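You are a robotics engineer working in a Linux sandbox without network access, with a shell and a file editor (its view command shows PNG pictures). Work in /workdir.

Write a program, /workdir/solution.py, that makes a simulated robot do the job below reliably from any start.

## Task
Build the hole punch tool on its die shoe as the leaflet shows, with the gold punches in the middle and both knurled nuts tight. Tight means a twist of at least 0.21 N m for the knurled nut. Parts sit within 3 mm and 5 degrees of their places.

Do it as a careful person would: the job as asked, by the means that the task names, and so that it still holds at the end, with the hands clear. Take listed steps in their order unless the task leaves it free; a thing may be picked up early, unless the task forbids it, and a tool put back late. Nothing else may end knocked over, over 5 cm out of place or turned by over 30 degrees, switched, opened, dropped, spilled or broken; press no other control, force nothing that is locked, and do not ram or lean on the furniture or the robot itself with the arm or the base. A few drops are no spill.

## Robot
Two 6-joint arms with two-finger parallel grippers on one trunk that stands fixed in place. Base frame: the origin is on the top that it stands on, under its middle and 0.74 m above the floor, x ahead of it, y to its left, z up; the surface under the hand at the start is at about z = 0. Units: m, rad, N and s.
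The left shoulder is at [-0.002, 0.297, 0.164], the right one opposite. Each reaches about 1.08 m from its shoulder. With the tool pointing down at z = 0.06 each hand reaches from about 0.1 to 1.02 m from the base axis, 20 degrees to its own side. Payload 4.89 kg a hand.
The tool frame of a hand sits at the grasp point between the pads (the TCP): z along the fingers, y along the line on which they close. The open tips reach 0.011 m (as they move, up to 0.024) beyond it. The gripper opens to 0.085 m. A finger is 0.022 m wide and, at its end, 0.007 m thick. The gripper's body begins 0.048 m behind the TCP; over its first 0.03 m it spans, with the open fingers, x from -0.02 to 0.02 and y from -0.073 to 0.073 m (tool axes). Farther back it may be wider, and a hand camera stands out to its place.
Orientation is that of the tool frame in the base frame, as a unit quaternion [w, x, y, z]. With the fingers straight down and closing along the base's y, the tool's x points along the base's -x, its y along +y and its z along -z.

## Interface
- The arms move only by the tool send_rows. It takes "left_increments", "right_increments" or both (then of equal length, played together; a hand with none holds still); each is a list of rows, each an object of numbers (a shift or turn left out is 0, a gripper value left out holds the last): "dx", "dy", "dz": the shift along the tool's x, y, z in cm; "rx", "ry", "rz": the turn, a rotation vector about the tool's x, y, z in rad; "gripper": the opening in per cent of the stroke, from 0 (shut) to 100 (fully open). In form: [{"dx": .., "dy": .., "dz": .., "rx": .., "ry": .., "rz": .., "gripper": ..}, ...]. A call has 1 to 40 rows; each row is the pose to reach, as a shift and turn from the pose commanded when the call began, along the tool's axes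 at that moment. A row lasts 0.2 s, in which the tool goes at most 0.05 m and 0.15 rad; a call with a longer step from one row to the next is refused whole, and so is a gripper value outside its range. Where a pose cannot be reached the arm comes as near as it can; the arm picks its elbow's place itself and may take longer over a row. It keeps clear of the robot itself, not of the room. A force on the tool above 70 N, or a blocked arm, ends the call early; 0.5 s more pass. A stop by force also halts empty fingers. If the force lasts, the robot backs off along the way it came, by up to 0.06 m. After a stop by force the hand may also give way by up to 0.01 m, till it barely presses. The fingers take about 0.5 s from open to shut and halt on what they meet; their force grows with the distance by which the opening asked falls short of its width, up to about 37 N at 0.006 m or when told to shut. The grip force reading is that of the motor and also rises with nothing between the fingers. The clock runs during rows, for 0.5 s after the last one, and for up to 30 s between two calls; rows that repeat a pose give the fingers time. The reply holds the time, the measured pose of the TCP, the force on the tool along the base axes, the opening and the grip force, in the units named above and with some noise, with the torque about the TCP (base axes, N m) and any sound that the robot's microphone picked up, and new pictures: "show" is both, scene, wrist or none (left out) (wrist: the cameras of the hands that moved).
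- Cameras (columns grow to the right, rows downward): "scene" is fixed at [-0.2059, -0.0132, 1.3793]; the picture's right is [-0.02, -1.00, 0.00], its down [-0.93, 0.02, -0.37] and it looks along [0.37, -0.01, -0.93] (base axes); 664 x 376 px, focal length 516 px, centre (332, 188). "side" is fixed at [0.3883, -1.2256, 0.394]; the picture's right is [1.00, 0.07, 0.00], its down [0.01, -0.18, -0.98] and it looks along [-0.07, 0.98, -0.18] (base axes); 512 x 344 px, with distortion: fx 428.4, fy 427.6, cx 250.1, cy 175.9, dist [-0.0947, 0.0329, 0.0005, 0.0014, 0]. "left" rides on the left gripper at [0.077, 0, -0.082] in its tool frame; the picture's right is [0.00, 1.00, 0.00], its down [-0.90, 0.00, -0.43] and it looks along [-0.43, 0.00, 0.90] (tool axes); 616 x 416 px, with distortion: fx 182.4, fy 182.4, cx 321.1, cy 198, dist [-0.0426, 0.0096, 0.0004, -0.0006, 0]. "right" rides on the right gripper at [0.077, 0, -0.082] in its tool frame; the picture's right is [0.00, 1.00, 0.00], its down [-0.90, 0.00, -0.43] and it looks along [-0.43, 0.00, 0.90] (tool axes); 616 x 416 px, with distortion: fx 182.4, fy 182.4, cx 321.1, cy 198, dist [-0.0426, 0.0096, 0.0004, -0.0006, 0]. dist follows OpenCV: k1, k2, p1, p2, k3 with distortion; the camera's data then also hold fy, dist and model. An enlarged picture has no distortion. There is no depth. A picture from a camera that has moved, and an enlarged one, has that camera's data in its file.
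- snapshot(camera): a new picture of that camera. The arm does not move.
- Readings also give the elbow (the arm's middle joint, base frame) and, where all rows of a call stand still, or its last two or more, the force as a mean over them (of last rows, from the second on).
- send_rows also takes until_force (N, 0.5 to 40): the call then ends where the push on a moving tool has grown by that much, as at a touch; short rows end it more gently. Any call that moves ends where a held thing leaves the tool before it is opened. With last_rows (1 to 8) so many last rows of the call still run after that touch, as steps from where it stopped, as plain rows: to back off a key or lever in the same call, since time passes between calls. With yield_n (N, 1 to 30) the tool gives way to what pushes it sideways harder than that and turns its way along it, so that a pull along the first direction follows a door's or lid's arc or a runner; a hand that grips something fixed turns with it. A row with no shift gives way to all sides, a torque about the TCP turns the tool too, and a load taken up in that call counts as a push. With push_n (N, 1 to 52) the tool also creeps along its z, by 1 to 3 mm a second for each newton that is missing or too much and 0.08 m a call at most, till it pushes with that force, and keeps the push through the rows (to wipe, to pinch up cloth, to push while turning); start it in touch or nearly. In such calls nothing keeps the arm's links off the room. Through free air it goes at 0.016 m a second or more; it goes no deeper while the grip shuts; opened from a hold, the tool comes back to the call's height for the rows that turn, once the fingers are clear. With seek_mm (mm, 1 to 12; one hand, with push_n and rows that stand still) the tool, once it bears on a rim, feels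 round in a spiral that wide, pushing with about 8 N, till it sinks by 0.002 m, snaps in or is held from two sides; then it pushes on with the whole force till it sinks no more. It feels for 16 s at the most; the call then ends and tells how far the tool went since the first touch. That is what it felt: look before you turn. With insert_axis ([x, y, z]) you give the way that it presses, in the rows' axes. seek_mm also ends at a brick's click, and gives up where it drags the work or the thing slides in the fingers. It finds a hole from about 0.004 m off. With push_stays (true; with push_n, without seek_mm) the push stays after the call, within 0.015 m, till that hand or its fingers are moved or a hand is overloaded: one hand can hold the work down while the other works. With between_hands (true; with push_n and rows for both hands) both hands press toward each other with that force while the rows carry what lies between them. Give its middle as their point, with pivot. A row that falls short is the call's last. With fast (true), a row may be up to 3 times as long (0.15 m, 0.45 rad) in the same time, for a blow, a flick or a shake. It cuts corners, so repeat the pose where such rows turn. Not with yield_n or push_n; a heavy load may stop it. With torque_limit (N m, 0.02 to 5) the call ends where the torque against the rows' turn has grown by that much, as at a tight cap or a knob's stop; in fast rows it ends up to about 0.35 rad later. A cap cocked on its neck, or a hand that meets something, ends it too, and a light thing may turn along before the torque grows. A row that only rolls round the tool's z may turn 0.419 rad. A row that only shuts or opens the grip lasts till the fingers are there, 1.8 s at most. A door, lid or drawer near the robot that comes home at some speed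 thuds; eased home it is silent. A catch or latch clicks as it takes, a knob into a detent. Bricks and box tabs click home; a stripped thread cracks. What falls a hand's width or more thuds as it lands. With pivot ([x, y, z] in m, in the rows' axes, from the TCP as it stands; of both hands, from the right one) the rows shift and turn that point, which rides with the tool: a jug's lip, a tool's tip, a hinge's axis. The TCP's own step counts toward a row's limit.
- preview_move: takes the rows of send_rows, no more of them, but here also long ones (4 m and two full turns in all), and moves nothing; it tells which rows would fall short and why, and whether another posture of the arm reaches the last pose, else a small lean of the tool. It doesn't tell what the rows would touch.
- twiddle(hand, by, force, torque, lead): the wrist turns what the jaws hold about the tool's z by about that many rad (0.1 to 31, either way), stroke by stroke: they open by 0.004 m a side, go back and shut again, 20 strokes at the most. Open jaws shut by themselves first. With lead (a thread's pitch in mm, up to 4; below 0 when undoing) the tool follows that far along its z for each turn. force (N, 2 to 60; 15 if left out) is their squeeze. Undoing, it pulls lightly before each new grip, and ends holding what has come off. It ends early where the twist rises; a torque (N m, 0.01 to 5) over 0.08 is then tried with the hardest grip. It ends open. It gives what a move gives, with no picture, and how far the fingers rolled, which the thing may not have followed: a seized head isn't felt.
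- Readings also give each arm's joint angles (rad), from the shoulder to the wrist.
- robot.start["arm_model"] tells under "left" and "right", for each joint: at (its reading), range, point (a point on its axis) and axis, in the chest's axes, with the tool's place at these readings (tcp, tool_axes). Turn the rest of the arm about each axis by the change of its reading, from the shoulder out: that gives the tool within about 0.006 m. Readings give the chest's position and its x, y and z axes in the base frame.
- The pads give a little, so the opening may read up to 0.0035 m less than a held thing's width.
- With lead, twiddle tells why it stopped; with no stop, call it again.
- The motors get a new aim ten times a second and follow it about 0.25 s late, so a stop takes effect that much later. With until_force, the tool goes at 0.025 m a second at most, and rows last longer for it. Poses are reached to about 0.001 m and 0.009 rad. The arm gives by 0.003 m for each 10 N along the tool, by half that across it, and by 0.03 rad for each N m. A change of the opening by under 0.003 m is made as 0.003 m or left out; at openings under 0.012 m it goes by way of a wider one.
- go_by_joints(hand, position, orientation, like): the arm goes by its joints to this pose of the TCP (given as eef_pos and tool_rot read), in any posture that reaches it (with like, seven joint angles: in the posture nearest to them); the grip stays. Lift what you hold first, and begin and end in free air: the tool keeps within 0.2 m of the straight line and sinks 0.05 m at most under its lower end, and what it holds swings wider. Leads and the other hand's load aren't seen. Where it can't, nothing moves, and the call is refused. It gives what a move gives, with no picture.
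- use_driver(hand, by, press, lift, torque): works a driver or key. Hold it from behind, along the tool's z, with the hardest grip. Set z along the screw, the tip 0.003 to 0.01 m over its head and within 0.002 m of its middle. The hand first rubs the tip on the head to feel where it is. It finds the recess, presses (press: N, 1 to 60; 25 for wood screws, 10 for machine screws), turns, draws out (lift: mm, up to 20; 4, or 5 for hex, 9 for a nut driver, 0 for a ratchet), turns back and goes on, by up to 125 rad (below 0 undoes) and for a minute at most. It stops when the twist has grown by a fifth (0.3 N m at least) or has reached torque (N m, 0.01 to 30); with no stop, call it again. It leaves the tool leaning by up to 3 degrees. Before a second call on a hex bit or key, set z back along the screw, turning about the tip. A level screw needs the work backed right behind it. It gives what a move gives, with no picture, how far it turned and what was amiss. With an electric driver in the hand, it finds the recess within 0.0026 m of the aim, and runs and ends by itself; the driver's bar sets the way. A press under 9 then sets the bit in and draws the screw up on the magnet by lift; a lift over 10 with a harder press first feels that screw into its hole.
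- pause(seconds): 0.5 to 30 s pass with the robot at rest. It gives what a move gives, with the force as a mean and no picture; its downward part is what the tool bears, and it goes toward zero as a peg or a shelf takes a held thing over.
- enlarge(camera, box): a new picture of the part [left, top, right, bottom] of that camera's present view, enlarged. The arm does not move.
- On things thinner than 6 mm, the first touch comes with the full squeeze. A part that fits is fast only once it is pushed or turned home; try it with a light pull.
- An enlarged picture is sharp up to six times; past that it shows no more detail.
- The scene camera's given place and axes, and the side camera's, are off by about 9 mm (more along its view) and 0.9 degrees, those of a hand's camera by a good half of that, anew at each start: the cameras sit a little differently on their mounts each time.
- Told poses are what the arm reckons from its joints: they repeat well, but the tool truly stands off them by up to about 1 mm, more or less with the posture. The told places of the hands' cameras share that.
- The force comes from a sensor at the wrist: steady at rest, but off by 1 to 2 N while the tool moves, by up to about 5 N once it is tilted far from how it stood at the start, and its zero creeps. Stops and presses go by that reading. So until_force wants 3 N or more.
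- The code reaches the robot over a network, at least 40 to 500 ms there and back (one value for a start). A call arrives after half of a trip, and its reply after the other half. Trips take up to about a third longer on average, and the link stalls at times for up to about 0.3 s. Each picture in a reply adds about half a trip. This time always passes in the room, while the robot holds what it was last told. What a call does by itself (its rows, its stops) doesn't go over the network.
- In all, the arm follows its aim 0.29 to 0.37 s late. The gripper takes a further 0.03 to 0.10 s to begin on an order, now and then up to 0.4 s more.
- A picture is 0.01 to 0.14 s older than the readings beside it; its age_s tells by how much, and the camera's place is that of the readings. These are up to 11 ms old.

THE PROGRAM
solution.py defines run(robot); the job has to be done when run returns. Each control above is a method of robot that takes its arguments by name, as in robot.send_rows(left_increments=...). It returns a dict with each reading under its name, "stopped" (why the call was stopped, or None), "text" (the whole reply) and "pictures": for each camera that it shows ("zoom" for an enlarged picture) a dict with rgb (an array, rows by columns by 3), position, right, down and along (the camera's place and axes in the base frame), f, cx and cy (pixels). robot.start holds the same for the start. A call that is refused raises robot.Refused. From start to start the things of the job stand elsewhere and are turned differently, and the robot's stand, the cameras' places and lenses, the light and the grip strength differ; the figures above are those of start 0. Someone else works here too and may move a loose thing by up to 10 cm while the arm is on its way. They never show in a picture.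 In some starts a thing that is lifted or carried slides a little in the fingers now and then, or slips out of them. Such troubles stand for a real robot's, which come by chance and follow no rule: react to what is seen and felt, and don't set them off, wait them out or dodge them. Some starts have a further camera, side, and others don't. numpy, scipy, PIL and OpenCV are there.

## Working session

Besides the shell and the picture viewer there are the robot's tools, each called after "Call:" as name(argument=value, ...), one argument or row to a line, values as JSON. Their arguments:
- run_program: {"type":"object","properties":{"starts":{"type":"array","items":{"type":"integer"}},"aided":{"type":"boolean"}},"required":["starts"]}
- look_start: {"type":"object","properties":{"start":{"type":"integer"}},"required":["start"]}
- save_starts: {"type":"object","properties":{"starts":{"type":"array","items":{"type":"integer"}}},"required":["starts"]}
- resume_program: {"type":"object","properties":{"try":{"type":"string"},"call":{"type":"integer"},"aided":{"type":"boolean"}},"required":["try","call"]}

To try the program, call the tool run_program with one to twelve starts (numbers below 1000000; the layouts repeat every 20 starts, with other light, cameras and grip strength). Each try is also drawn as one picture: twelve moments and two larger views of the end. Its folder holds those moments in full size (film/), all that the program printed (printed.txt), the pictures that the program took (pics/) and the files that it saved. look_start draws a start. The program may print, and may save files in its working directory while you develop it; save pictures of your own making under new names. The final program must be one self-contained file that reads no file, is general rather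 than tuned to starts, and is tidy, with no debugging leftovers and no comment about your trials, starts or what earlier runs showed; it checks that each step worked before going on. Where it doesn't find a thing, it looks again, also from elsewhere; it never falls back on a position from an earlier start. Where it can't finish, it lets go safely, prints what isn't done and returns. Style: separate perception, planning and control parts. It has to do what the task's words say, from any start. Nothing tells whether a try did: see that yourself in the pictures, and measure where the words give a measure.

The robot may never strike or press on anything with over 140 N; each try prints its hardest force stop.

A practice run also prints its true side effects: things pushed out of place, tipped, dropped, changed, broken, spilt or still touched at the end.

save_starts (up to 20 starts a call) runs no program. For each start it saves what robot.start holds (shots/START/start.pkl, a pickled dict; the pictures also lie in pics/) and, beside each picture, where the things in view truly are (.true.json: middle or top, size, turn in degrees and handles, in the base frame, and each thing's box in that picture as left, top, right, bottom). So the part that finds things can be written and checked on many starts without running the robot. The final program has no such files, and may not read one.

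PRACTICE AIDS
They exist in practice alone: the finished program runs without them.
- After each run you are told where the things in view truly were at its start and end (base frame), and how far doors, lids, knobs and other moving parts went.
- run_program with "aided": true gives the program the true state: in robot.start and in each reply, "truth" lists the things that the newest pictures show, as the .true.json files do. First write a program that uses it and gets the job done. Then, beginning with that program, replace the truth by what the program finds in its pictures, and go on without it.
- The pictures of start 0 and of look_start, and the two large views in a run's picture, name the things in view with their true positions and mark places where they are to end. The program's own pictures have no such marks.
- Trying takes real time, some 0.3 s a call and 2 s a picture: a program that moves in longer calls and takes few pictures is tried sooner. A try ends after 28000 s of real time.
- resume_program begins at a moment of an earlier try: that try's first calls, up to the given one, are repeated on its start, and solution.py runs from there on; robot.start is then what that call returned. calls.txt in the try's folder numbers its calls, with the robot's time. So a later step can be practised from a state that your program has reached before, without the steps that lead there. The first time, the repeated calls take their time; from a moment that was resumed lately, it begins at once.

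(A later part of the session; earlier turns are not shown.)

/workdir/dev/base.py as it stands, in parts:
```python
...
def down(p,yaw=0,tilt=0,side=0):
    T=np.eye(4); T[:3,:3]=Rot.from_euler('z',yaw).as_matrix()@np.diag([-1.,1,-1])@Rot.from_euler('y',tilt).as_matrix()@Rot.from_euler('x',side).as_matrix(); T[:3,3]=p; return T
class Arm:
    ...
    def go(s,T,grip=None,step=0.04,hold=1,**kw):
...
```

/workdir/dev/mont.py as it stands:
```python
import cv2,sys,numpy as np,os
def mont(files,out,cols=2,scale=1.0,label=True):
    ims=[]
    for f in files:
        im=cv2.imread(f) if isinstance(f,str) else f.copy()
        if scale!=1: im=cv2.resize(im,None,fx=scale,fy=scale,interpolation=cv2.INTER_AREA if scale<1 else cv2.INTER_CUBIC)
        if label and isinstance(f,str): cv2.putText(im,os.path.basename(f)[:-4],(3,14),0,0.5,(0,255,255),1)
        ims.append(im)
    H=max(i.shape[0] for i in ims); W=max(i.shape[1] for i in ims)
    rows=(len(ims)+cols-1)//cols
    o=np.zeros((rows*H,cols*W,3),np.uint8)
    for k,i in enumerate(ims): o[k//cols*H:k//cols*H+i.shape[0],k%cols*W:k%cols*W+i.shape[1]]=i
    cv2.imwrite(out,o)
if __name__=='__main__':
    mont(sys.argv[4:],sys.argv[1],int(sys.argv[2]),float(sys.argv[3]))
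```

```bash
cd /workdir; cat runs/005_start0/printed.txt | cut -c1-220; python3 dev/mont.py pics/a.png 2 1.3 runs/005_start0/pics/*zoom.png; cat runs/005_start0/pics/*zoom.json | head -c 400
```

```text
left t 2.6 err mm [ 0.  -0.2  0.1] mrad [ 2. -2.  2.] None [-0.059, -0.653, 0.0, 2.121, 1.471, 1.569, -0.061] [0.6, 0.3, -0.1]
right t 4.8 err mm [-0.3  0.   0. ] mrad [ 0. -2.  2.] None [0.129, -0.496, 0.0, 2.056, 1.562, 1.571, 0.131] [-0.1, 0.5, 0.7]
right t 6.8 err mm [ 1.4 -0.7 -0.3] mrad [ 0. -2.  2.] None [0.379, -0.529, 0.0, 2.433, 1.906, 1.573, 0.38] [0.2, -0.1, 0.8]
right t 8.6 err mm [-0.7  0.2 -0.5] mrad [ 0.  8. -8.] None [0.375, -0.517, 0.0, 2.426, 1.902, 1.567, 0.368] [0.1, -0.4, 0.6]
right t 13.1 err mm [-0.2 -0.1 -0.2] mrad [1.4 4.2 7.1] None [0.384, -0.518, 0.0, 2.429, 1.911, 1.574, -1.182] [-0.1, -0.1, 0.3]
right t 15.2 err mm [-0.1 -0.1 -0.1] mrad [ 1.4 -7.1 -5.7] None [0.374, -0.527, 0.0, 2.435, 1.913, 1.564, -1.203] [0.3, -0.1, -0.1]
right t 17.3 err mm [0.8 0.3 0.1] mrad [1.4 1.4 2.8] None [0.379, -0.524, 0.0, 2.433, 1.909, 1.573, -1.189] [0.0, -0.3, 0.1]
right t 21.2 err mm [-0.3  0.8  0. ] mrad [ 0. -2.  0.] None [-0.278, -0.721, 0.0, 2.271, 1.55, 1.571, -0.279] [0.2, 0.2, -0.4]
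[0.3027 0.2954 0.2408] [0.     0.1445 0.9895 0.    ]
gbj 22.5 [0.3024, 0.2953, 0.2413] [-0.001, 0.144, 0.99, 0.0] [0.5, -0.1, 0.4] 0.0851 0.1 None
  then 23.6 [0.3027, 0.2954, 0.231] [-0.001, 0.143, 0.99, 0.0] [0.0, 0.4, 0.1] 0.0851 0.0 None
[0.3063 0.3083 0.2521] [ 0.     -0.0688  0.9976  0.    ]
gbj 25.1 [0.3062, 0.3083, 0.2519] [0.001, -0.068, 0.998, -0.001] [-0.2, -0.5, -0.3] 0.0851 0.0 None
  then 26.3 [0.3061, 0.3083, 0.2419] [0.001, -0.067, 0.998, -0.001] [-0.2, -0.3, 0.8] 0.0851 0.1 None
[0.3009 0.3087 0.2563] [0.     0.1486 0.9889 0.    ]
gbj 27.8 [0.3006, 0.3083, 0.2568] [0.002, 0.148, 0.989, -0.001] [0.5, 0.1, 0.1] 0.0851 0.1 None
  then 28.9 [0.3006, 0.3081, 0.2465] [0.001, 0.147, 0.989, -0.001] [-0.3, 0.0, 0.3] 0.0851 0.1 None
[0.3071 0.2907 0.2546] [0.     0.0971 0.9953 0.    ]
gbj 30.1 [0.3075, 0.2907, 0.2546] [0.0, 0.096, 0.995, 0.0] [0.0, 0.5, -0.3] 0.0851 0.0 None
  then 31.3 [0.3072, 0.2908, 0.2446] [0.001, 0.096, 0.995, -0.001] [0.5, 0.2, 0.2] 0.0851 0.1 None
[0.3073 0.3008 0.246 ] [0.     0.0232 0.9997 0.    ]
gbj 32.5 [0.3074, 0.3007, 0.246] [0.001, 0.025, 1.0, -0.001] [0.3, -0.4, 0.0] 0.0851 0.1 None
  then 33.6 [0.3075, 0.3007, 0.2357] [0.001, 0.026, 1.0, -0.001] [0.3, -0.1, 0.4] 0.0851 0.1 None
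[0.2906 0.2925 0.2534] [ 0.     -0.0441  0.999   0.    ]
gbj 34.8 [0.2901, 0.2922, 0.2534] [0.002, -0.045, 0.999, -0.001] [0.8, 0.3, -0.3] 0.0851 0.0 None
  then 36.0 [0.2901, 0.2921, 0.2433] [0.001, -0.044, 0.999, -0.001] [0.2, 0.1, 0.8] 0.0851 0.1 None
clock: 36.0
left_eef_pos: [0.2901, 0.2921, 0.2433]
left_tool_rot: [0.001, -0.044, 0.999, -0.001]
left_contact_force: [0.2, 0.1, 0.8]
left_ft_torque: [-0.01, 0.02, 0.0]
left_width: 0.0851
left_grip_force: 0.1
left_joint angles: [-0.03, -0.675, 0.0, 2.274, 1.6, 1.569, 0.059]
left_elbow: [-0.2059, 0.4051, 0.4958]
right_eef_pos: [0.3003, -0.3492, 0.2499]
right_tool_rot: [0.001, -0.001, 1.0, 0.0]
right_contact_force: [0.2, 0.2, -0.8]
right_ft_torque: [-0.03, 0.04, -0.01]
right_width: 0.0145
right_grip_force: 0.0
right_joint angles: [-0.278, -0.721, 0.0, 2.271, 1.552, 1.571, -0.279]
right_elbow: [-0.2081, -0.3361, 0.4829]
left joints allow a turn about the tool's z of: [2.967, -2.967]
chest position: [0.0, -0.0, 0.164]
chest axes: [[1.0, 0.0, 0.0], [0.0, 1.0, 0.0], [0.0, 0.0, 1.0]]
rz 37.0 [0.2901, 0.2921, 0.2433] [0.002, -0.044, 0.999, -0.001] [0.1, -0.1, 0.9] 0.0851 0.1 None
rz 38.0 [0.2901, 0.2921, 0.2433] [0.002, -0.044, 0.999, -0.001] [0.1, 0.2, 0.9] 0.0851 0.1 None
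rz 39.0 [0.2901, 0.2921, 0.2433] [0.002, -0.04, 0.999, -0.001] [-0.2, 0.1, 0.8] 0.0851 0.0 None
rz 40.0 [0.2901, 0.2921, 0.2433] [0.002, -0.04, 0.999, -0.001] [-0.2, 0.1, 0.8] 0.0851 0.1 None
rz 41.0 [0.2901, 0.2921, 0.2433] [0.002, -0.04, 0.999, -0.001] [-0.2, 0.0, 0.9] 0.0851 0.1 None
rz 42.0 [0.2901, 0.2921, 0.2433] [0.002, -0.04, 0.999, -0.001] [0.0, 0.2, 0.8] 0.0851 0.0 None
rz 43.0 [0.2901, 0.2921, 0.2433] [0.002, -0.04, 0.999, -0.001] [-0.1, -0.1, 0.9] 0.0851 0.1 None
rz 44.0 [0.2901, 0.2921, 0.2432] [0.002, -0.036, 0.999, -0.001] [0.1, 0.4, 0.8] 0.0851 0.1 None
rz 45.0 [0.2901, 0.2921, 0.2433] [0.002, -0.036, 0.999, -0.001] [-0.1, 0.3, 0.9] 0.0851 0.0 None
rz 46.0 [0.2901, 0.2921, 0.2432] [0.002, -0.036, 0.999, -0.001] [0.2, 0.4, 0.9] 0.0851 0.1 None
rz 47.0 [0.2901, 0.2921, 0.2433] [0.002, -0.036, 0.999, -0.001] [-0.1, 0.4, 0.9] 0.0851 0.1 None
rz 48.0 [0.2901, 0.2921, 0.2432] [0.002, -0.031, 1.0, -0.001] [0.1, 0.2, 0.9] 0.0851 0.1 None
rx 49.0 [0.2901, 0.2921, 0.2432] [0.002, -0.031, 1.0, -0.001] [-0.2, 0.4, 0.9] 0.0851 0.0 None
rx 50.0 [0.2901, 0.2921, 0.2432] [0.002, -0.031, 1.0, -0.001] [-0.2, 0.2, 0.7] 0.0851 0.0 None
rx 51.0 [0.2901, 0.2921, 0.2432] [0.002, -0.031, 1.0, -0.001] [0.1, 0.2, 1.0] 0.0851 0.1 None
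rx 51.9 [0.2902, 0.2923, 0.2432] [0.001, -0.031, 0.999, -0.005] [0.4, 0.3, 0.4] 0.0851 0.0 None
rx 52.9 [0.2901, 0.2922, 0.2432] [0.001, -0.031, 0.999, -0.005] [0.3, 0.3, 0.4] 0.0851 0.1 None
rx 53.9 [0.2901, 0.2922, 0.2432] [0.001, -0.031, 0.999, -0.005] [0.4, 0.3, 0.6] 0.0851 0.0 None
rx 54.9 [0.2901, 0.2922, 0.2432] [0.001, -0.031, 0.999, -0.005] [0.3, 0.2, 0.4] 0.0851 0.0 None
rx 55.9 [0.2901, 0.2922, 0.2432] [0.001, -0.031, 0.999, -0.005] [0.3, 0.3, 0.5] 0.0851 0.0 None
rx 56.9 [0.2901, 0.2923, 0.2432] [0.001, -0.031, 0.999, -0.009] [0.0, 0.4, 0.4] 0.0851 0.1 None
rx 57.9 [0.2901, 0.2923, 0.2432] [0.001, -0.031, 0.999, -0.009] [-0.1, 0.3, 0.5] 0.0851 0.0 None
rx 58.9 [0.2902, 0.2923, 0.2432] [0.001, -0.031, 0.999, -0.009] [0.1, 0.5, 0.8] 0.0851 0.0 None
rx 59.9 [0.2902, 0.2923, 0.2432] [0.001, -0.031, 0.999, -0.009] [-0.1, 0.2, 0.6] 0.0851 0.0 None
left t 62.5 err mm [ -3.2  29.2 -67.2] mrad [   4.3  -12.9 -530.8] None [-0.082, -0.855, 0.0, 2.679, 1.824, 1.559, -1.122] [0.2, 0.2, 0.6]
touch 100 66.3 [0.2292, 0.2968, 0.0723] [0.002, 0.495, 0.869, -0.005] [0.3, 0.1, 0.6] 0.0851 0.0 None
clock: 66.3
left_eef_pos: [0.2292, 0.2968, 0.0723]
left_tool_rot: [0.002, 0.495, 0.869, -0.005]
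left_contact_force: [0.3, 0.1, 0.6]
left_ft_torque: [-0.01, 0.06, 0.0]
left_width: 0.0851
left_grip_force: 0.0
left_joint angles: [-0.082, -0.799, 0.0, 2.751, 1.95, 1.56, -1.121]
left_elbow: [-0.243, 0.388, 0.4601]
right_eef_pos: [0.3003, -0.3492, 0.2499]
right_tool_rot: [0.001, -0.001, 1.0, 0.0]
right_contact_force: [0.3, 0.3, -0.5]
right_ft_torque: [-0.05, 0.05, 0.0]
right_width: 0.0145
right_grip_force: 0.1
right_joint angles: [-0.278, -0.721, 0.0, 2.271, 1.55, 1.571, -0.279]
right_elbow: [-0.2081, -0.3361, 0.4829]
left joints allow a turn about the tool's z of: [0.0, -0.349]
chest position: [0.0, -0.0, 0.164]
chest axes: [[1.0, 0.0, 0.0], [0.0, 1.0, 0.0], [0.0, 0.0, 1.0]]
   pause 67.5 [0.2293, 0.2968, 0.0724] [0.002, 0.495, 0.869, -0.005] [0.4, -0.1, 0.5] 0.0851 0.2 None
   still 68.9 [0.2293, 0.2968, 0.0724] [0.002, 0.495, 0.869, -0.005] [0.1, 0.0, 0.5] 0.0851 0.1 None
   +1 70.3 [0.2293, 0.297, 0.0714] [0.002, 0.496, 0.868, -0.005] [0.2, -0.1, 0.7] 0.0851 0.1 None
left t 71.9 err mm [ -3.3  27.1 -33.3] mrad [   4.3  -10.  -486.9] None [-0.084, -0.805, 0.0, 2.763, 1.957, 1.56, -1.168] [0.6, 0.0, 0.7]
touch 75 73.3 [0.2262, 0.2967, 0.0666] [0.002, 0.516, 0.857, -0.005] [0.3, -0.1, 0.2] 0.0644 0.0 None
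   pause 74.5 [0.2262, 0.2967, 0.0666] [0.002, 0.516, 0.857, -0.005] [0.4, 0.0, 0.1] 0.0644 0.1 None
   still 75.9 [0.2262, 0.2967, 0.0666] [0.002, 0.516, 0.857, -0.005] [0.3, -0.2, 0.2] 0.0644 0.3 None
   +1 77.3 [0.2262, 0.2967, 0.0666] [0.002, 0.516, 0.857, -0.005] [0.4, 0.0, 0.2] 0.0644 0.1 None
left t 78.3 err mm [ -3.3  26.2 -31.6] mrad [   4.3  -10.  -486.9] None [-0.084, -0.805, 0.0, 2.768, 1.96, 1.56, -1.168] [0.2, 0.0, 0.1]
touch 59 79.5 [0.2262, 0.2967, 0.0666] [0.002, 0.516, 0.857, -0.005] [0.5, -0.1, 0.3] 0.0505 0.0 None
   pause 80.6 [0.2262, 0.2967, 0.0666] [0.002, 0.516, 0.857, -0.005] [0.4, 0.2, 0.2] 0.0505 0.0 None
   still 82.0 [0.2262, 0.2967, 0.0666] [0.002, 0.516, 0.857, -0.005] [0.4, 0.1, 0.2] 0.0505 0.1 None
   +1 83.4 [0.2262, 0.2967, 0.0666] [0.002, 0.516, 0.857, -0.005] [0.5, 0.0, 0.3] 0.0505 0.0 None
left t 85.0 err mm [ -3.3  26.2 -31.6] mrad [   4.3  -10.  -486.9] None [-0.084, -0.805, 0.0, 2.768, 1.96, 1.56, -1.168] [0.3, 0.0, 0.2]
touch 42 86.2 [0.2262, 0.2967, 0.0666] [0.002, 0.516, 0.857, -0.005] [0.4, 0.0, 0.0] 0.0363 0.1 None
   pause 87.4 [0.2262, 0.2967, 0.0666] [0.002, 0.516, 0.857, -0.005] [0.6, -0.1, 0.0] 0.0363 0.0 None
   still 88.8 [0.2262, 0.2967, 0.0666] [0.002, 0.516, 0.857, -0.005] [0.5, 0.0, 0.2] 0.0363 0.1 None
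   +1 90.2 [0.2262, 0.2967, 0.0666] [0.002, 0.516, 0.857, -0.005] [0.4, 0.0, 0.1] 0.0363 0.1 None
left t 91.2 err mm [ -3.3  26.2 -31.6] mrad [   4.3  -10.  -486.9] None [-0.084, -0.805, 0.0, 2.768, 1.96, 1.56, -1.168] [0.5, 0.0, 0.0]
touch 28 92.4 [0.2262, 0.2967, 0.0666] [0.002, 0.516, 0.857, -0.005] [0.4, -0.1, 0.0] 0.0244 0.0 None
   pause 93.6 [0.2262, 0.2967, 0.0666] [0.002, 0.516, 0.857, -0.005] [0.4, -0.1, 0.5] 0.0244 0.1 None
   still 95.0 [0.2262, 0.2967, 0.0666] [0.002, 0.516, 0.857, -0.005] [0.5, 0.0, 0.2] 0.0244 0.0 None
   +1 96.4 [0.2262, 0.2967, 0.0666] [0.002, 0.516, 0.857, -0.005] [0.3, -0.1, 0.2] 0.0244 0.0 None
left t 97.4 err mm [ -3.3  26.2 -31.6] mrad [   4.3  -10.  -486.9] None [-0.084, -0.805, 0.0, 2.768, 1.96, 1.56, -1.168] [0.3, -0.1, 0.1]
touch 16 98.6 [0.2262, 0.2967, 0.0666] [0.002, 0.516, 0.857, -0.005] [0.3, 0.0, 0.2] 0.0132 0.0 None
   pause 99.8 [0.2262, 0.2967, 0.0666] [0.002, 0.516, 0.857, -0.005] [0.5, -0.3, 0.2] 0.0132 0.0 None
   still 101.2 [0.2262, 0.2967, 0.0666] [0.002, 0.516, 0.857, -0.005] [0.4, 0.0, 0.1] 0.0132 0.0 None
   +1 102.5 [0.2262, 0.2967, 0.0666] [0.002, 0.516, 0.857, -0.005] [0.4, 0.1, 0.0] 0.0132 0.1 None
left t 104.2 err mm [ -3.3  26.2 -31.6] mrad [   4.3  -10.  -486.9] None [-0.084, -0.805, 0.0, 2.768, 1.96, 1.56, -1.168] [0.4, 0.1, 0.1]
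touch 0 105.3 [0.2262, 0.2967, 0.0666] [0.002, 0.516, 0.857, -0.005] [0.4, 0.1, 0.2] 0.0 27.5 None
   pause 106.5 [0.2262, 0.2967, 0.0666] [0.002, 0.516, 0.857, -0.005] [0.3, -0.1, 0.1] 0.0 27.1 None
   still 107.9 [0.2262, 0.2967, 0.0666] [0.002, 0.516, 0.857, -0.005] [0.5, 0.1, 0.1] 0.0 27.6 None
   +1 109.3 [0.2262, 0.2967, 0.0666] [0.002, 0.516, 0.857, -0.005] [0.4, 0.0, 0.2] 0.0 27.3 None
left t 110.3 err mm [ -3.3  22.5 111.9] mrad [   1.4  -10.  -398.7] None [-0.086, -0.873, 0.0, 2.719, 1.847, 1.56, -1.257] [0.1, 0.2, -0.8]
{"position": [0.3883, -1.2256, 0.394], "right": [0.9978, 0.0661, 0.0], "down": [0.0122, -0.184, -0.9829], "along": [-0.065, 0.9807, -0.1844], "f": 854.1, "cx": 317.7, "cy": 297.0, "age_s": 0.035}{"position": [0.3883, -1.2256, 0.394], "right": [0.9978, 0.0661, 0.0], "down": [0.0122, -0.184, -0.9829], "along": [-0.065, 0.9807, -0.1844], "f": 854.1, "cx": 317.7, "cy": 297.0, "age_s": 0.047}{"position
```

View /workdir/pics/a.png

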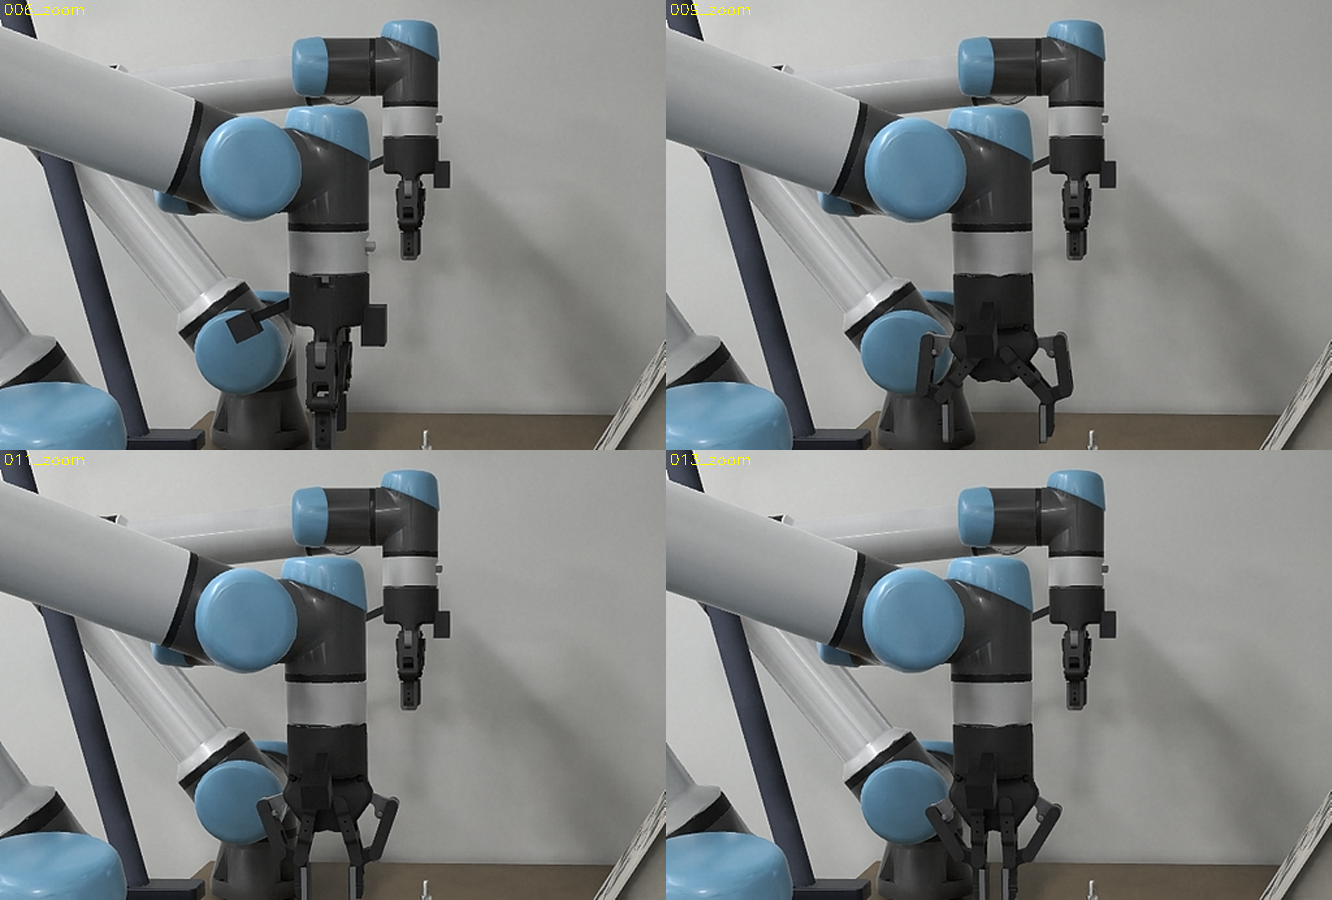

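```bash
cd /workdir; cat dev/base.py > solution.py; cat >> solution.py <<'EOF'
def show(tag,r,h='left'):
    print(tag,r['clock'],r[h+'_eef_pos'],r[h+'_tool_rot'],r[h+'_contact_force'],r[h+'_width'],r[h+'_grip_force'],r['stopped'])
def prev(a,Ts):
    rows=[]
    for T in Ts:
        D=np.linalg.inv(a.T)@T
        rows.append(dict(zip(('dx','dy','dz','rx','ry','rz'),[float(v) for v in np.r_[D[:3,3]*100,Rot.from_matrix(D[:3,:3]).as_rotvec()]])))
    return a.r.preview_move(**{a.h+'_increments':rows})
def run(robot):
    L=Arm(robot,'left'); R=Arm(robot,'right')
    L.go(down([0.36,0.3,0.3],0))
    R.go(down([0.36,-0.3,0.3],0))
    first=True
    for x,y,yw in ((0.177,0.264,-116),(0.199,0.26,-112),(0.25,0.293,-94),(0.188,0.223,-89),(0.145,0.15,-70),(0.151,0.194,-90),(0.22,0.234,-98),(0.282,0.281,-90),(0.304,0.303,-116),(0.292,0.288,-93)):
        for flip in (0,180):
            yaw=np.radians(yw+flip)
            r=prev(L,[down([x,y,0.13],yaw),down([x,y,0.022],yaw)])
            if first: print(r); first=False
            print('L',x,y,yw+flip,repr(r['text']))
    L.go(down([0.45,0.4,0.33],0))
    for x,y,yw in ((0.177,0.264,-116),(0.199,0.26,-112),(0.145,0.15,-70),(0.151,0.194,-90)):
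        for flip in (0,180):
            yaw=np.radians(yw+flip)
            r=prev(R,[down([0.3,0,0.2],yaw),down([x,y,0.13],yaw),down([x,y,0.022],yaw)])
            print('R',x,y,yw+flip,repr(r['text']))
    for x,y in ((0.2,-0.26),(0.15,-0.24),(0.23,-0.3)):
        for yw in (-90,0,90,170):
            yaw=np.radians(yw)
            r=prev(R,[down([x,y,0.13],yaw),down([x,y,0.035],yaw)])
            print('R',x,y,yw,repr(r['text']))
    L.go(down([0.4,0.36,0.1],0))
    for g in (100,75,59,42,28,16,0):
        L.go(down([0.4,0.36,0.035],0),grip=g,hold=4)
        r=robot.send_rows(left_increments=[{'dz':0.2*i} for i in range(1,16)],until_force=4); show('touch %d'%g,r)
        if g==100: print(r)
        r=robot.pause(seconds=0.5); show('   pause',r)
        r=robot.send_rows(left_increments=[{'dz':0.1}]*3); show('   +1',r)
        r=robot.send_rows(left_increments=[{'dz':0.1}]*3); show('   +1',r)
        L.last=r
        L.go(down([0.4,0.36,0.035],0))
    L.go(down([0.4,0.3,0.2],0))
EOF
```

```text
(no output)
```

Call:
run_program(
  starts=[0],
)

```text
start 0: the program ran to its end; ended at 84 s after 87 calls; force stops 0; side effects: none; picture: runs/006_start0/film.png
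truly, at the start (base frame, m): black die plate middle [0.174, 0.135, 0.006], turned -75.0 degrees; silver guide plate middle [0.304, 0.244, 0.006], turned -110.0 degrees; blue head plate middle [0.405, 0.237, 0.005], turned -104.0 degrees; thin black punch middle [0.402, -0.221, 0.024], turned -60.0 degrees; thick gold punch middle [0.439, -0.283, 0.024], turned -60.0 degrees; thick gold punch middle [0.384, -0.19, 0.024], turned -60.0 degrees; thin black punch middle [0.42, -0.252, 0.024], turned -60.0 degrees; red die spring middle [0.244, -0.057, 0.023], turned -61.0 degrees; red die spring middle [0.279, -0.12, 0.023], turned -61.0 degrees; knurled nut middle [0.197, -0.083, 0.017], turned -61.0 degrees; knurled nut middle [0.231, -0.146, 0.017], turned -61.0 degrees; leaflet middle [0.604, 0.099, 0.133], turned -102.0 degrees; punch block middle [0.411, -0.236, 0.015], turned -60.0 degrees
truly, at the end (base frame, m): black die plate middle [0.174, 0.135, 0.006], turned -75.0 degrees; silver guide plate middle [0.304, 0.244, 0.006], turned -110.0 degrees; blue head plate middle [0.405, 0.237, 0.005], turned -104.0 degrees; thin black punch middle [0.402, -0.221, 0.024], turned -60.0 degrees; thick gold punch middle [0.439, -0.283, 0.024], turned -60.0 degrees; thick gold punch middle [0.384, -0.19, 0.024], turned -60.0 degrees; thin black punch middle [0.42, -0.252, 0.024], turned -60.0 degrees; red die spring middle [0.244, -0.057, 0.023], turned -61.0 degrees; red die spring middle [0.279, -0.12, 0.023], turned -61.0 degrees; knurled nut middle [0.197, -0.083, 0.017], turned -61.0 degrees; knurled nut middle [0.231, -0.146, 0.017], turned -61.0 degrees; punch block middle [0.411, -0.236, 0.015], turned -60.0 degrees; leaflet middle [0.604, 0.099, 0.133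], turned -102.0 degrees; parts board middle [0.239, -0.101, 0.011], turned -61.0 degrees
, 2.498, 1.571, -0.227] [0.1, 0.0, -0.7]
left t 55.6 err mm [-0.2  0.6 -0.2] mrad [ 0.  0. -4.] None [-0.225, -0.047, 0.0, 2.534, 2.489, 1.571, -0.222] [0.1, -0.1, 0.1]
touch 28 57.9 [0.4005, 0.3604, 0.024] [0.0, -0.002, 1.0, 0.0] [0.4, 0.0, 1.4] 0.0231 0.1 stopped in row 8 (left hand): the force on the tool changed by as much as was asked; the commanded pose now lies on the row's line, as far along as the tool got
   pause 59.0 [0.4004, 0.3604, 0.024] [0.0, -0.002, 1.0, 0.0] [0.2, 0.0, 1.0] 0.0231 0.1 None
   +1 60.4 [0.4004, 0.3604, 0.024] [0.0, -0.002, 1.0, 0.0] [-0.6, 0.0, 4.0] 0.0231 0.0 None
   +1 61.8 [0.4004, 0.3604, 0.0239] [0.0, -0.002, 1.0, 0.0] [-1.3, -0.1, 7.3] 0.0231 0.4 None
left t 63.0 err mm [0.3 0.5 2. ] mrad [ 0.  0. -4.] None [-0.225, -0.04, 0.0, 2.539, 2.498, 1.571, -0.222] [0.1, -0.5, -0.8]
left t 64.8 err mm [-0.4 -0.7  0.1] mrad [0. 0. 6.] None [-0.222, -0.045, 0.0, 2.534, 2.489, 1.571, -0.227] [-0.2, 0.2, -0.3]
touch 16 67.0 [0.4009, 0.3592, 0.0245] [0.0, 0.003, 1.0, 0.0] [0.3, -0.1, 0.9] 0.0132 0.1 stopped in row 8 (left hand): the force on the tool changed by as much as was asked; the commanded pose now lies on the row's line, as far along as the tool got
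   pause 68.2 [0.4008, 0.3592, 0.0245] [0.0, 0.003, 1.0, 0.0] [0.1, 0.0, 0.4] 0.0132 0.1 None
   +1 69.6 [0.4005, 0.3592, 0.0245] [0.0, 0.003, 1.0, 0.0] [-0.2, -0.2, 3.4] 0.0132 0.0 None
   +1 71.0 [0.4005, 0.3592, 0.0244] [0.0, 0.003, 1.0, 0.0] [-1.1, -0.2, 6.4] 0.0132 0.0 None
left t 72.2 err mm [0.9 0.6 2.5] mrad [ 0.  0. -4.] None [-0.227, -0.04, 0.0, 2.541, 2.501, 1.571, -0.223] [0.3, 0.0, -0.6]
left t 74.0 err mm [-0.3 -0.6 -0.2] mrad [0. 0. 6.] None [-0.222, -0.047, 0.0, 2.534, 2.487, 1.571, -0.227] [-0.1, 0.3, -0.6]
touch 0 76.2 [0.4008, 0.3594, 0.0238] [0.0, 0.003, 1.0, 0.0] [0.1, 0.1, 0.6] 0.0 26.4 stopped in row 8 (left hand): the force on the tool changed by as much as was asked; the commanded pose now lies on the row's line, as far along as the tool got
   pause 77.4 [0.4008, 0.3595, 0.0238] [0.0, 0.003, 1.0, 0.0] [0.1, 0.2, 0.6] 0.0 26.8 None
   +1 78.8 [0.4008, 0.3595, 0.0238] [0.0, 0.003, 1.0, 0.0] [-0.9, 0.0, 3.5] 0.0 26.5 None
   +1 80.2 [0.4008, 0.3594, 0.0238] [0.0, 0.003, 1.0, 0.0] [-1.9, 0.1, 6.5] 0.0 26.7 None
left t 81.4 err mm [0.2 0.7 2.2] mrad [ 0.  0. -4.] None [-0.225, -0.04, 0.0, 2.539, 2.499, 1.571, -0.222] [0.2, 0.2, -0.4]
left t 83.4 err mm [ 0.2 -0.6 -0.2] mrad [ 0.  0. -4.] None [-0.04, -0.328, 0.0, 2.22, 1.894, 1.571, -0.037] [0.6, 0.1, -0.4]
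```

```bash
cd /workdir; cat runs/006_start0/printed.txt | cut -c1-700
```

```text
left t 2.3 err mm [-0.2  0.   0.1] mrad [ 2. -2.  0.] None [-0.049, -0.487, 0.0, 2.053, 1.567, 1.569, -0.049] [0.2, -0.2, 0.4]
right t 4.3 err mm [ 0.   0.1 -0.1] mrad [ 0. -2.  2.] None [-0.047, -0.485, 0.0, 2.051, 1.567, 1.571, -0.045] [0.4, 0.8, 0.6]
{'stopped': None, 'text': "left hand would fall short: row 1, 2 (row 1: the arm would meet the robot's body; short by 0.036 m and 0.279 rad; another posture of the arm reaches the last pose)", 'left hand would fall short': "row 1, 2 (row 1: the arm would meet the robot's body; short by 0.036 m and 0.279 rad; another posture of the arm reaches the last pose)", 'pictures': {}}
L 0.177 0.264 -116 "left hand would fall short: row 1, 2 (row 1: the arm would meet the robot's body; short by 0.036 m and 0.279 rad; another posture of the arm reaches the last pose)"
L 0.177 0.264 64 "left hand would fall short: row 1, 2 (row 1: the arm would meet the robot's body; short by 0.028 m and 0.122 rad; another posture of the arm reaches the last pose)"
L 0.199 0.26 -112 "left hand would fall short: row 2 (row 2: the arm would meet the robot's body; short by 0.11 m and 0.017 rad; no clear posture reaches the last pose from here; it does with the tool turned by [0.105, 0.244, 0.0] rad about the base axes)"
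L 0.199 0.26 68 "left hand would fall short: row 2 (row 2: the arm would meet the robot's body; short by 0.106 m and 0.017 rad; no clear posture reaches the last pose from here; it does with the tool turned by [-0.105, 0.244, 0.0] rad about the base axes)"
L 0.25 0.293 -94 "left hand would fall short: row 2 (row 2: the arm would meet the robot's body; short by 0.029 m and 0.0 rad; no clear posture reaches the last pose from here; it does with the tool turned by [0.017, 0.262, 0.0] rad about the base axes)"
L 0.25 0.293 86 "left hand would fall short: row 2 (row 2: the arm would meet the robot's body; short by 0.029 m and 0.0 rad; no clear posture reaches the last pose from here; it does with the tool turned by [-0.017, -0.262, 0.0] rad about the base axes)"
L 0.188 0.223 -89 "left hand would fall short: row 2 (row 2: the arm would meet the robot's body; short by 0.023 m and 0.0 rad; no clear posture reaches the last pose from here; it does with the tool turned by [0.0, 0.262, 0.0] rad about the base axes)"
L 0.188 0.223 91 "left hand would fall short: row 2 (row 2: the arm would meet the robot's body; short by 0.023 m and 0.0 rad; no clear posture reaches the last pose from here; it does with the tool turned by [0.0, -0.262, 0.0] rad about the base axes)"
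L 0.145 0.15 -70 'every row is in reach'
L 0.145 0.15 110 'every row is in reach'
L 0.151 0.194 -90 "left hand would fall short: row 2 (row 2: the arm would meet the robot's body; short by 0.014 m and 0.0 rad; no clear posture reaches the last pose from here; it does with the tool turned by [0.0, 0.262, 0.0] rad about the base axes)"
L 0.151 0.194 90 "left hand would fall short: row 2 (row 2: the arm would meet the robot's body; short by 0.014 m and 0.0 rad; no clear posture reaches the last pose from here; it does with the tool turned by [0.0, -0.262, 0.0] rad about the base axes)"
L 0.22 0.234 -98 "left hand would fall short: row 2 (row 2: the arm would meet the robot's body; short by 0.012 m and 0.0 rad; no clear posture reaches the last pose from here; it does with the tool turned by [0.035, 0.262, 0.0] rad about the base axes)"
L 0.22 0.234 82 "left hand would fall short: row 2 (row 2: the arm would meet the robot's body; short by 0.012 m and 0.0 rad; no clear posture reaches the last pose from here; it does with the tool turned by [-0.035, -0.262, 0.0] rad about the base axes)"
L 0.282 0.281 -90 'every row is in reach'
L 0.282 0.281 90 'every row is in reach'
L 0.304 0.303 -116 'every row is in reach'
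L 0.304 0.303 64 'every row is in reach'
L 0.292 0.288 -93 'every row is in reach'
L 0.292 0.288 87 'every row is in reach'
left t 9.8 err mm [-0.5  0.7 -0.2] mrad [-2.  2.  0.] None [-0.298, -0.297, 0.0, 1.862, 1.564, 1.573, -0.3] [0.2, -0.2, -0.3]
R 0.177 0.264 -116 'right hand would fall short: row 2, 3 (row 2: joint 6 at its end (1 is at the shoulder); short by 0.127 m and 0.017 rad; no clear posture reaches the last pose from here)'
R 0.177 0.264 64 'right hand would fall short: row 2, 3 (row 2: the arm would meet the other arm; short by 0.094 m and 0.0 rad; no clear posture reaches the last pose from here)'
R 0.199 0.26 -112 'right hand would fall short: row 2, 3 (row 2: the arm would meet the other arm; short by 0.073 m and 0.0 rad; no clear posture reaches the last pose from here)'
R 0.199 0.26 68 'right hand would fall short: row 2, 3 (row 2: the arm would meet the other arm; short by 0.073 m and 0.0 rad; no clear posture reaches the last pose from here)'
R 0.145 0.15 -70 'right hand would fall short: row 2, 3 (row 2: the arm would meet the other arm; short by 0.035 m and 0.0 rad; no clear posture reaches the last pose from here; it does with the tool turned by [0.227, 0.471, 0.0] rad about the base axes)'
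R 0.145 0.15 110 'every row is in reach'
R 0.151 0.194 -90 'right hand would fall short: row 2, 3 (row 2: the arm would meet the other arm; short by 0.041 m and 0.0 rad; no clear posture reaches the last pose from here; it does with the tool turned by [0.0, 0.524, 0.0] rad about the base axes)'
R 0.151 0.194 90 'right hand would fall short: row 2, 3 (row 2: the arm would meet the other arm; short by 0.026 m and 0.0 rad; no clear posture reaches the last pose from here; it does with the tool turned by [0.192, 0.192, 0.0] rad about the base axes)'
R 0.2 -0.26 -90 "right hand would fall short: row 2 (row 2: the arm would meet the robot's body; short by 0.096 m and 0.017 rad; no clear posture reaches the last pose from here; it does with the tool turned by [0.0, 0.262, 0.0] rad about the base axes)"
R 0.2 -0.26 0 "right hand would fall short: row 2 (row 2: the arm would meet the robot's body; short by 0.088 m and 0.0 rad; no clear posture reaches the last pose from here; it does with the tool turned by [-0.262, 0.0, 0.0] rad about the base axes)"
R 0.2 -0.26 90 "right hand would fall short: row 2 (row 2: the arm would meet the robot's body; short by 0.095 m and 0.017 rad; no clear posture reaches the last pose from here; it does with the tool turned by [0.0, -0.262, 0.0] rad about the base axes)"
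R 0.2 -0.26 170 "right hand would fall short: row 2 (row 2: the arm would meet the robot's body; short by 0.028 m and 0.0 rad; no clear posture reaches the last pose from here; it does with the tool turned by [-0.052, -0.262, 0.0] rad about the base axes)"
R 0.15 -0.24 -90 "right hand would fall short: row 1, 2 (row 1: the arm would meet the robot's body; short by 0.037 m and 0.209 rad; no clear posture reaches the last pose from here; it does with the tool turned by [0.0, 0.262, 0.0] rad about the base axes)"
R 0.15 -0.24 0 "right hand would fall short: row 1, 2 (row 1: the arm would meet the robot's body; short by 0.007 m and 0.0 rad; no clear posture reaches the last pose from here; it does with the tool turned by [-0.262, 0.0, 0.0] rad about the base axes)"
R 0.15 -0.24 90 "right hand would fall short: row 1, 2 (row 1: the arm would meet the robot's body; short by 0.028 m and 0.157 rad; no clear posture reaches the last pose from here; it does with the tool turned by [0.0, -0.262, 0.0] rad about the base axes)"
R 0.15 -0.24 170 "right hand would fall short: row 2 (row 2: the arm would meet the robot's body; short by 0.036 m and 0.0 rad; no clear posture reaches the last pose from here; it does with the tool turned by [-0.052, -0.262, 0.0] rad about the base axes)"
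R 0.23 -0.3 -90 "right hand would fall short: row 1, 2 (row 1: the arm would meet the robot's body; short by 0.008 m and 0.052 rad; no clear posture reaches the last pose from here; it does with the tool turned by [0.0, 0.262, 0.0] rad about the base axes)"
R 0.23 -0.3 0 "right hand would fall short: row 2 (row 2: the arm would meet the robot's body; short by 0.095 m and 0.0 rad; no clear posture reaches the last pose from here; it does with the tool turned by [-0.262, 0.0, 0.0] rad about the base axes)"
R 0.23 -0.3 90 "right hand would fall short: row 1, 2 (row 1: the arm would meet the robot's body; short by 0.007 m and 0.052 rad; no clear posture reaches the last pose from here; it does with the tool turned by [-0.192, -0.192, 0.0] rad about the base axes)"
R 0.23 -0.3 170 "right hand would fall short: row 2 (row 2: the arm would meet the robot's body; short by 0.031 m and 0.0 rad; no clear posture reaches the last pose from here; it does with the tool turned by [-0.209, -0.157, 0.0] rad about the base axes)"
left t 15.8 err mm [ 1.3 -0.7  0.2] mrad [-2.  2.  0.] None [-0.22, -0.225, 0.0, 2.443, 2.217, 1.574, -0.22] [-0.1, 0.3, -0.2]
left t 17.8 err mm [-0.6 -0.7  0.1] mrad [-2. -2.  0.] None [-0.222, -0.044, 0.0, 2.536, 2.494, 1.571, -0.222] [0.0, 0.3, 0.3]
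touch 100 20.4 [0.4012, 0.3594, 0.0207] [0.001, 0.0, 1.0, 0.0] [0.3, 0.5, 1.1] 0.0851 0.2 stopped in row 9 (left hand): the force on the tool changed by as much as was asked; the commanded pose now lies on the row's line, as far along as the tool got
{'stopped': "stopped in row 9 (left hand): the force on the tool changed by as much as was asked; the commanded pose now lies on the row's line, as far along as the tool got", 'text': "clock: 20.4\nleft_eef_pos: [0.4012, 0.3594, 0.0207]\nleft_tool_rot: [0.001, 0.0, 1.0, 0.0]\nleft_contact_force: [0.3, 0.5, 1.1]\nleft_ft_torque: [-0.06, 0.05, 0.02]\nleft_width: 0.0851\nleft_grip_force: 0.2\nleft_joint angles: [-0.222, 0.005, 0.0, 2.55, 2.557, 1.571, -0.222]\nleft_elbow: [0.063, 0.4141, 0.5889]\nright_eef_pos: [0.3599, -0.2999, 0.3001]\nright_tool_rot: [0.001, 0.001, 1.0, 0.0]\nright_contact_force: [0.3, 1.0, 0.0]\nright_ft_torque: [-0.14, 0.03, 0.0]\nright_width: 0.0851\nright_grip_force: 0.1
   pause 21.6 [0.4012, 0.3594, 0.0207] [0.001, 0.0, 1.0, 0.0] [0.3, 0.4, 0.9] 0.0851 0.1 None
   +1 23.0 [0.4013, 0.3595, 0.0204] [0.002, 0.001, 1.0, -0.003] [-0.6, 0.1, 3.4] 0.0851 0.1 None
   +1 24.4 [0.4013, 0.3594, 0.0202] [0.002, 0.002, 1.0, -0.004] [-1.6, -0.3, 6.2] 0.0851 0.0 None
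left t 25.6 err mm [1.  0.2 1.2] mrad [-8.  2. -6.] None [-0.218, -0.044, 0.0, 2.538, 2.494, 1.58, -0.213] [0.4, -0.3, -0.4]
left t 27.4 err mm [-0.2  0.3 -0.2] mrad [0. 2. 4.] None [-0.225, -0.045, 0.0, 2.534, 2.487, 1.571, -0.229] [-0.3, 0.1, -0.1]
touch 75 29.7 [0.4005, 0.3599, 0.0217] [-0.001, 0.002, 1.0, -0.001] [0.4, 0.5, 1.0] 0.0644 0.4 stopped in row 8 (left hand): the force on the tool changed by as much as was asked; the commanded pose now lies on the row's line, as far along as the tool got
   pause 30.9 [0.4005, 0.3599, 0.0217] [-0.001, 0.002, 1.0, 0.0] [0.2, 0.3, 0.5] 0.0644 0.1 None
   +1 32.3 [0.4005, 0.36, 0.0216] [0.0, 0.002, 1.0, -0.002] [-0.4, 0.7, 2.8] 0.0644 0.4 None
   +1 33.7 [0.4006, 0.3601, 0.0213] [0.0, 0.003, 1.0, -0.003] [-1.1, 1.2, 5.5] 0.0647 1.1 None
left t 34.9 err mm [ 0.2 -0.3  1.8] mrad [-2.  0. -4.] None [-0.223, -0.042, 0.0, 2.538, 2.498, 1.573, -0.218] [0.1, 0.0, -0.2]
left t 36.7 err mm [ 0.3  0.  -0.6] mrad [-2.  0. -4.] None [-0.223, -0.049, 0.0, 2.536, 2.489, 1.573, -0.218] [0.3, -0.2, 0.1]
touch 59 39.3 [0.4005, 0.3601, 0.0208] [0.0, -0.002, 1.0, 0.001] [-0.1, 0.2, 1.2] 0.0505 0.1 stopped in row 9 (left hand): the force on the tool changed by as much as was asked; the commanded pose now lies on the row's line, as far along as the tool got
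   pause 40.5 [0.4005, 0.3601, 0.0208] [0.0, -0.002, 1.0, 0.001] [-0.1, -0.1, 0.7] 0.0505 0.0 None
   +1 41.9 [0.4005, 0.3602, 0.0207] [0.0, -0.002, 1.0, 0.0] [-1.0, 0.2, 3.5] 0.0505 0.8 None
   +1 43.2 [0.4006, 0.3602, 0.0207] [0.0, -0.002, 1.0, 0.0] [-1.9, -0.1, 6.6] 0.0505 0.5 None
left t 44.5 err mm [0.9 0.  1.8] mrad [0. 0. 6.] None [-0.225, -0.044, 0.0, 2.541, 2.499, 1.571, -0.23] [0.4, 0.4, -0.4]
left t 46.2 err mm [-0.3  0.   0. ] mrad [ 0.  0. -4.] None [-0.223, -0.045, 0.0, 2.536, 2.489, 1.571, -0.22] [0.4, -0.1, -0.6]
touch 42 48.6 [0.4005, 0.3602, 0.0229] [0.0, -0.002, 1.0, 0.0] [0.2, -0.5, 1.1] 0.0353 0.1 stopped in row 8 (left hand): the force on the tool changed by as much as was asked; the commanded pose now lies on the row's line, as far along as the tool got
   pause 49.8 [0.4005, 0.3602, 0.0229] [0.0, -0.002, 1.0, 0.0] [0.0, -0.5, 0.8] 0.0353 0.0 None
   +1 51.2 [0.4005, 0.3602, 0.0229] [0.0, -0.002, 1.0, 0.0] [-1.0, -0.5, 3.6] 0.0353 0.1 None
   +1 52.6 [0.4005, 0.3602, 0.0229] [0.0, -0.002, 1.0, 0.0] [-1.8, -0.7, 6.7] 0.0353 0.3 None
left t 53.8 err mm [ 0.4 -0.9  1.9] mrad [0. 0. 6.] None [-0.222, -0.042, 0.0, 2.539, 2.498, 1.571, -0.227] [0.1, 0.0, -0.7]
left t 55.6 err mm [-0.2  0.6 -0.2] mrad [ 0.  0. -4.] None [-0.225, -0.047, 0.0, 2.534, 2.489, 1.571, -0.222] [0.1, -0.1, 0.1]
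touch 28 57.9 [0.4005, 0.3604, 0.024] [0.0, -0.002, 1.0, 0.0] [0.4, 0.0, 1.4] 0.0231 0.1 stopped in row 8 (left hand): the force on the tool changed by as much as was asked; the commanded pose now lies on the row's line, as far along as the tool got
   pause 59.0 [0.4004, 0.3604, 0.024] [0.0, -0.002, 1.0, 0.0] [0.2, 0.0, 1.0] 0.0231 0.1 None
   +1 60.4 [0.4004, 0.3604, 0.024] [0.0, -0.002, 1.0, 0.0] [-0.6, 0.0, 4.0] 0.0231 0.0 None
   +1 61.8 [0.4004, 0.3604, 0.0239] [0.0, -0.002, 1.0, 0.0] [-1.3, -0.1, 7.3] 0.0231 0.4 None
left t 63.0 err mm [0.3 0.5 2. ] mrad [ 0.  0. -4.] None [-0.225, -0.04, 0.0, 2.539, 2.498, 1.571, -0.222] [0.1, -0.5, -0.8]
left t 64.8 err mm [-0.4 -0.7  0.1] mrad [0. 0. 6.] None [-0.222, -0.045, 0.0, 2.534, 2.489, 1.571, -0.227] [-0.2, 0.2, -0.3]
touch 16 67.0 [0.4009, 0.3592, 0.0245] [0.0, 0.003, 1.0, 0.0] [0.3, -0.1, 0.9] 0.0132 0.1 stopped in row 8 (left hand): the force on the tool changed by as much as was asked; the commanded pose now lies on the row's line, as far along as the tool got
   pause 68.2 [0.4008, 0.3592, 0.0245] [0.0, 0.003, 1.0, 0.0] [0.1, 0.0, 0.4] 0.0132 0.1 None
   +1 69.6 [0.4005, 0.3592, 0.0245] [0.0, 0.003, 1.0, 0.0] [-0.2, -0.2, 3.4] 0.0132 0.0 None
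   +1 71.0 [0.4005, 0.3592, 0.0244] [0.0, 0.003, 1.0, 0.0] [-1.1, -0.2, 6.4] 0.0132 0.0 None
left t 72.2 err mm [0.9 0.6 2.5] mrad [ 0.  0. -4.] None [-0.227, -0.04, 0.0, 2.541, 2.501, 1.571, -0.223] [0.3, 0.0, -0.6]
left t 74.0 err mm [-0.3 -0.6 -0.2] mrad [0. 0. 6.] None [-0.222, -0.047, 0.0, 2.534, 2.487, 1.571, -0.227] [-0.1, 0.3, -0.6]
touch 0 76.2 [0.4008, 0.3594, 0.0238] [0.0, 0.003, 1.0, 0.0] [0.1, 0.1, 0.6] 0.0 26.4 stopped in row 8 (left hand): the force on the tool changed by as much as was asked; the commanded pose now lies on the row's line, as far along as the tool got
   pause 77.4 [0.4008, 0.3595, 0.0238] [0.0, 0.003, 1.0, 0.0] [0.1, 0.2, 0.6] 0.0 26.8 None
   +1 78.8 [0.4008, 0.3595, 0.0238] [0.0, 0.003, 1.0, 0.0] [-0.9, 0.0, 3.5] 0.0 26.5 None
   +1 80.2 [0.4008, 0.3594, 0.0238] [0.0, 0.003, 1.0, 0.0] [-1.9, 0.1, 6.5] 0.0 26.7 None
left t 81.4 err mm [0.2 0.7 2.2] mrad [ 0.  0. -4.] None [-0.225, -0.04, 0.0, 2.539, 2.499, 1.571, -0.222] [0.2, 0.2, -0.4]
left t 83.4 err mm [ 0.2 -0.6 -0.2] mrad [ 0.  0. -4.] None [-0.04, -0.328, 0.0, 2.22, 1.894, 1.571, -0.037] [0.6, 0.1, -0.4]
```

```bash
cd /workdir; python3 - <<'EOF'
import pickle,json,glob,numpy as np
for s in range(20):
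    T={}
    for f in glob.glob(f'shots/{s}/pics/*.true.json'):
        for t in json.load(open(f))['things']: T[(t['name'],tuple(t['centre']))]=t
    o=[]
    for k in sorted(T):
        c=T[k]['centre']; b=np.array([0.06,0.42 if c[1]>0 else -0.42]); d=np.hypot(*(c[:2]-b))
        if d<0.275: o.append(f"{k[0]} {c[:2]} {d:.3f}")
    print(s,sum('nut' in k[0] for k in T),o)
EOF
```

```text
0 2 []
1 2 ['knurled nut [0.195, -0.227] 0.236', 'knurled nut [0.227, -0.291] 0.211', 'red die spring [0.276, -0.267] 0.265']
2 2 []
3 2 ['black die plate [0.188, 0.223] 0.235']
4 2 ['black die plate [0.199, 0.26] 0.212', 'knurled nut [0.168, -0.221] 0.226', 'red die spring [0.218, -0.201] 0.270', 'silver guide plate [0.282, 0.281] 0.262']
5 2 ['black die plate [0.215, 0.218] 0.255', 'knurled nut [0.144, -0.164] 0.269']
6 2 []
7 2 ['black die plate [0.22, 0.234] 0.245', 'knurled nut [0.137, -0.164] 0.267', 'knurled nut [0.177, -0.224] 0.228']
8 2 ['knurled nut [0.127, -0.21] 0.220', 'red die spring [0.176, -0.234] 0.219']
9 2 ['black die plate [0.153, 0.186] 0.252', 'knurled nut [0.228, -0.278] 0.220', 'knurled nut [0.229, -0.206] 0.273', 'red die spring [0.282, -0.279] 0.263']
10 2 ['black die plate [0.177, 0.264] 0.195']
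11 2 []
12 2 ['knurled nut [0.174, -0.205] 0.243', 'red die spring [0.224, -0.223] 0.256']
13 2 ['black die plate [0.151, 0.194] 0.244']
14 2 ['knurled nut [0.193, -0.213] 0.246', 'red die spring [0.239, -0.242] 0.252']
15 2 ['knurled nut [0.218, -0.207] 0.265', 'knurled nut [0.236, -0.277] 0.227']
16 2 ['black die plate [0.15, 0.176] 0.260', 'knurled nut [0.154, -0.218] 0.223', 'red die spring [0.205, -0.237] 0.233']
17 2 ['black die plate [0.204, 0.232] 0.237', 'knurled nut [0.215, -0.194] 0.274', 'knurled nut [0.226, -0.265] 0.227', 'parts board [0.248, -0.225] 0.271', 'red die spring [0.28, -0.256] 0.274', 'silver guide plate [0.292, 0.288] 0.267']
18 2 ['black die plate [0.25, 0.293] 0.229']
19 2 ['knurled nut [0.237, -0.216] 0.270', 'silver guide plate [0.304, 0.303] 0.271']
```

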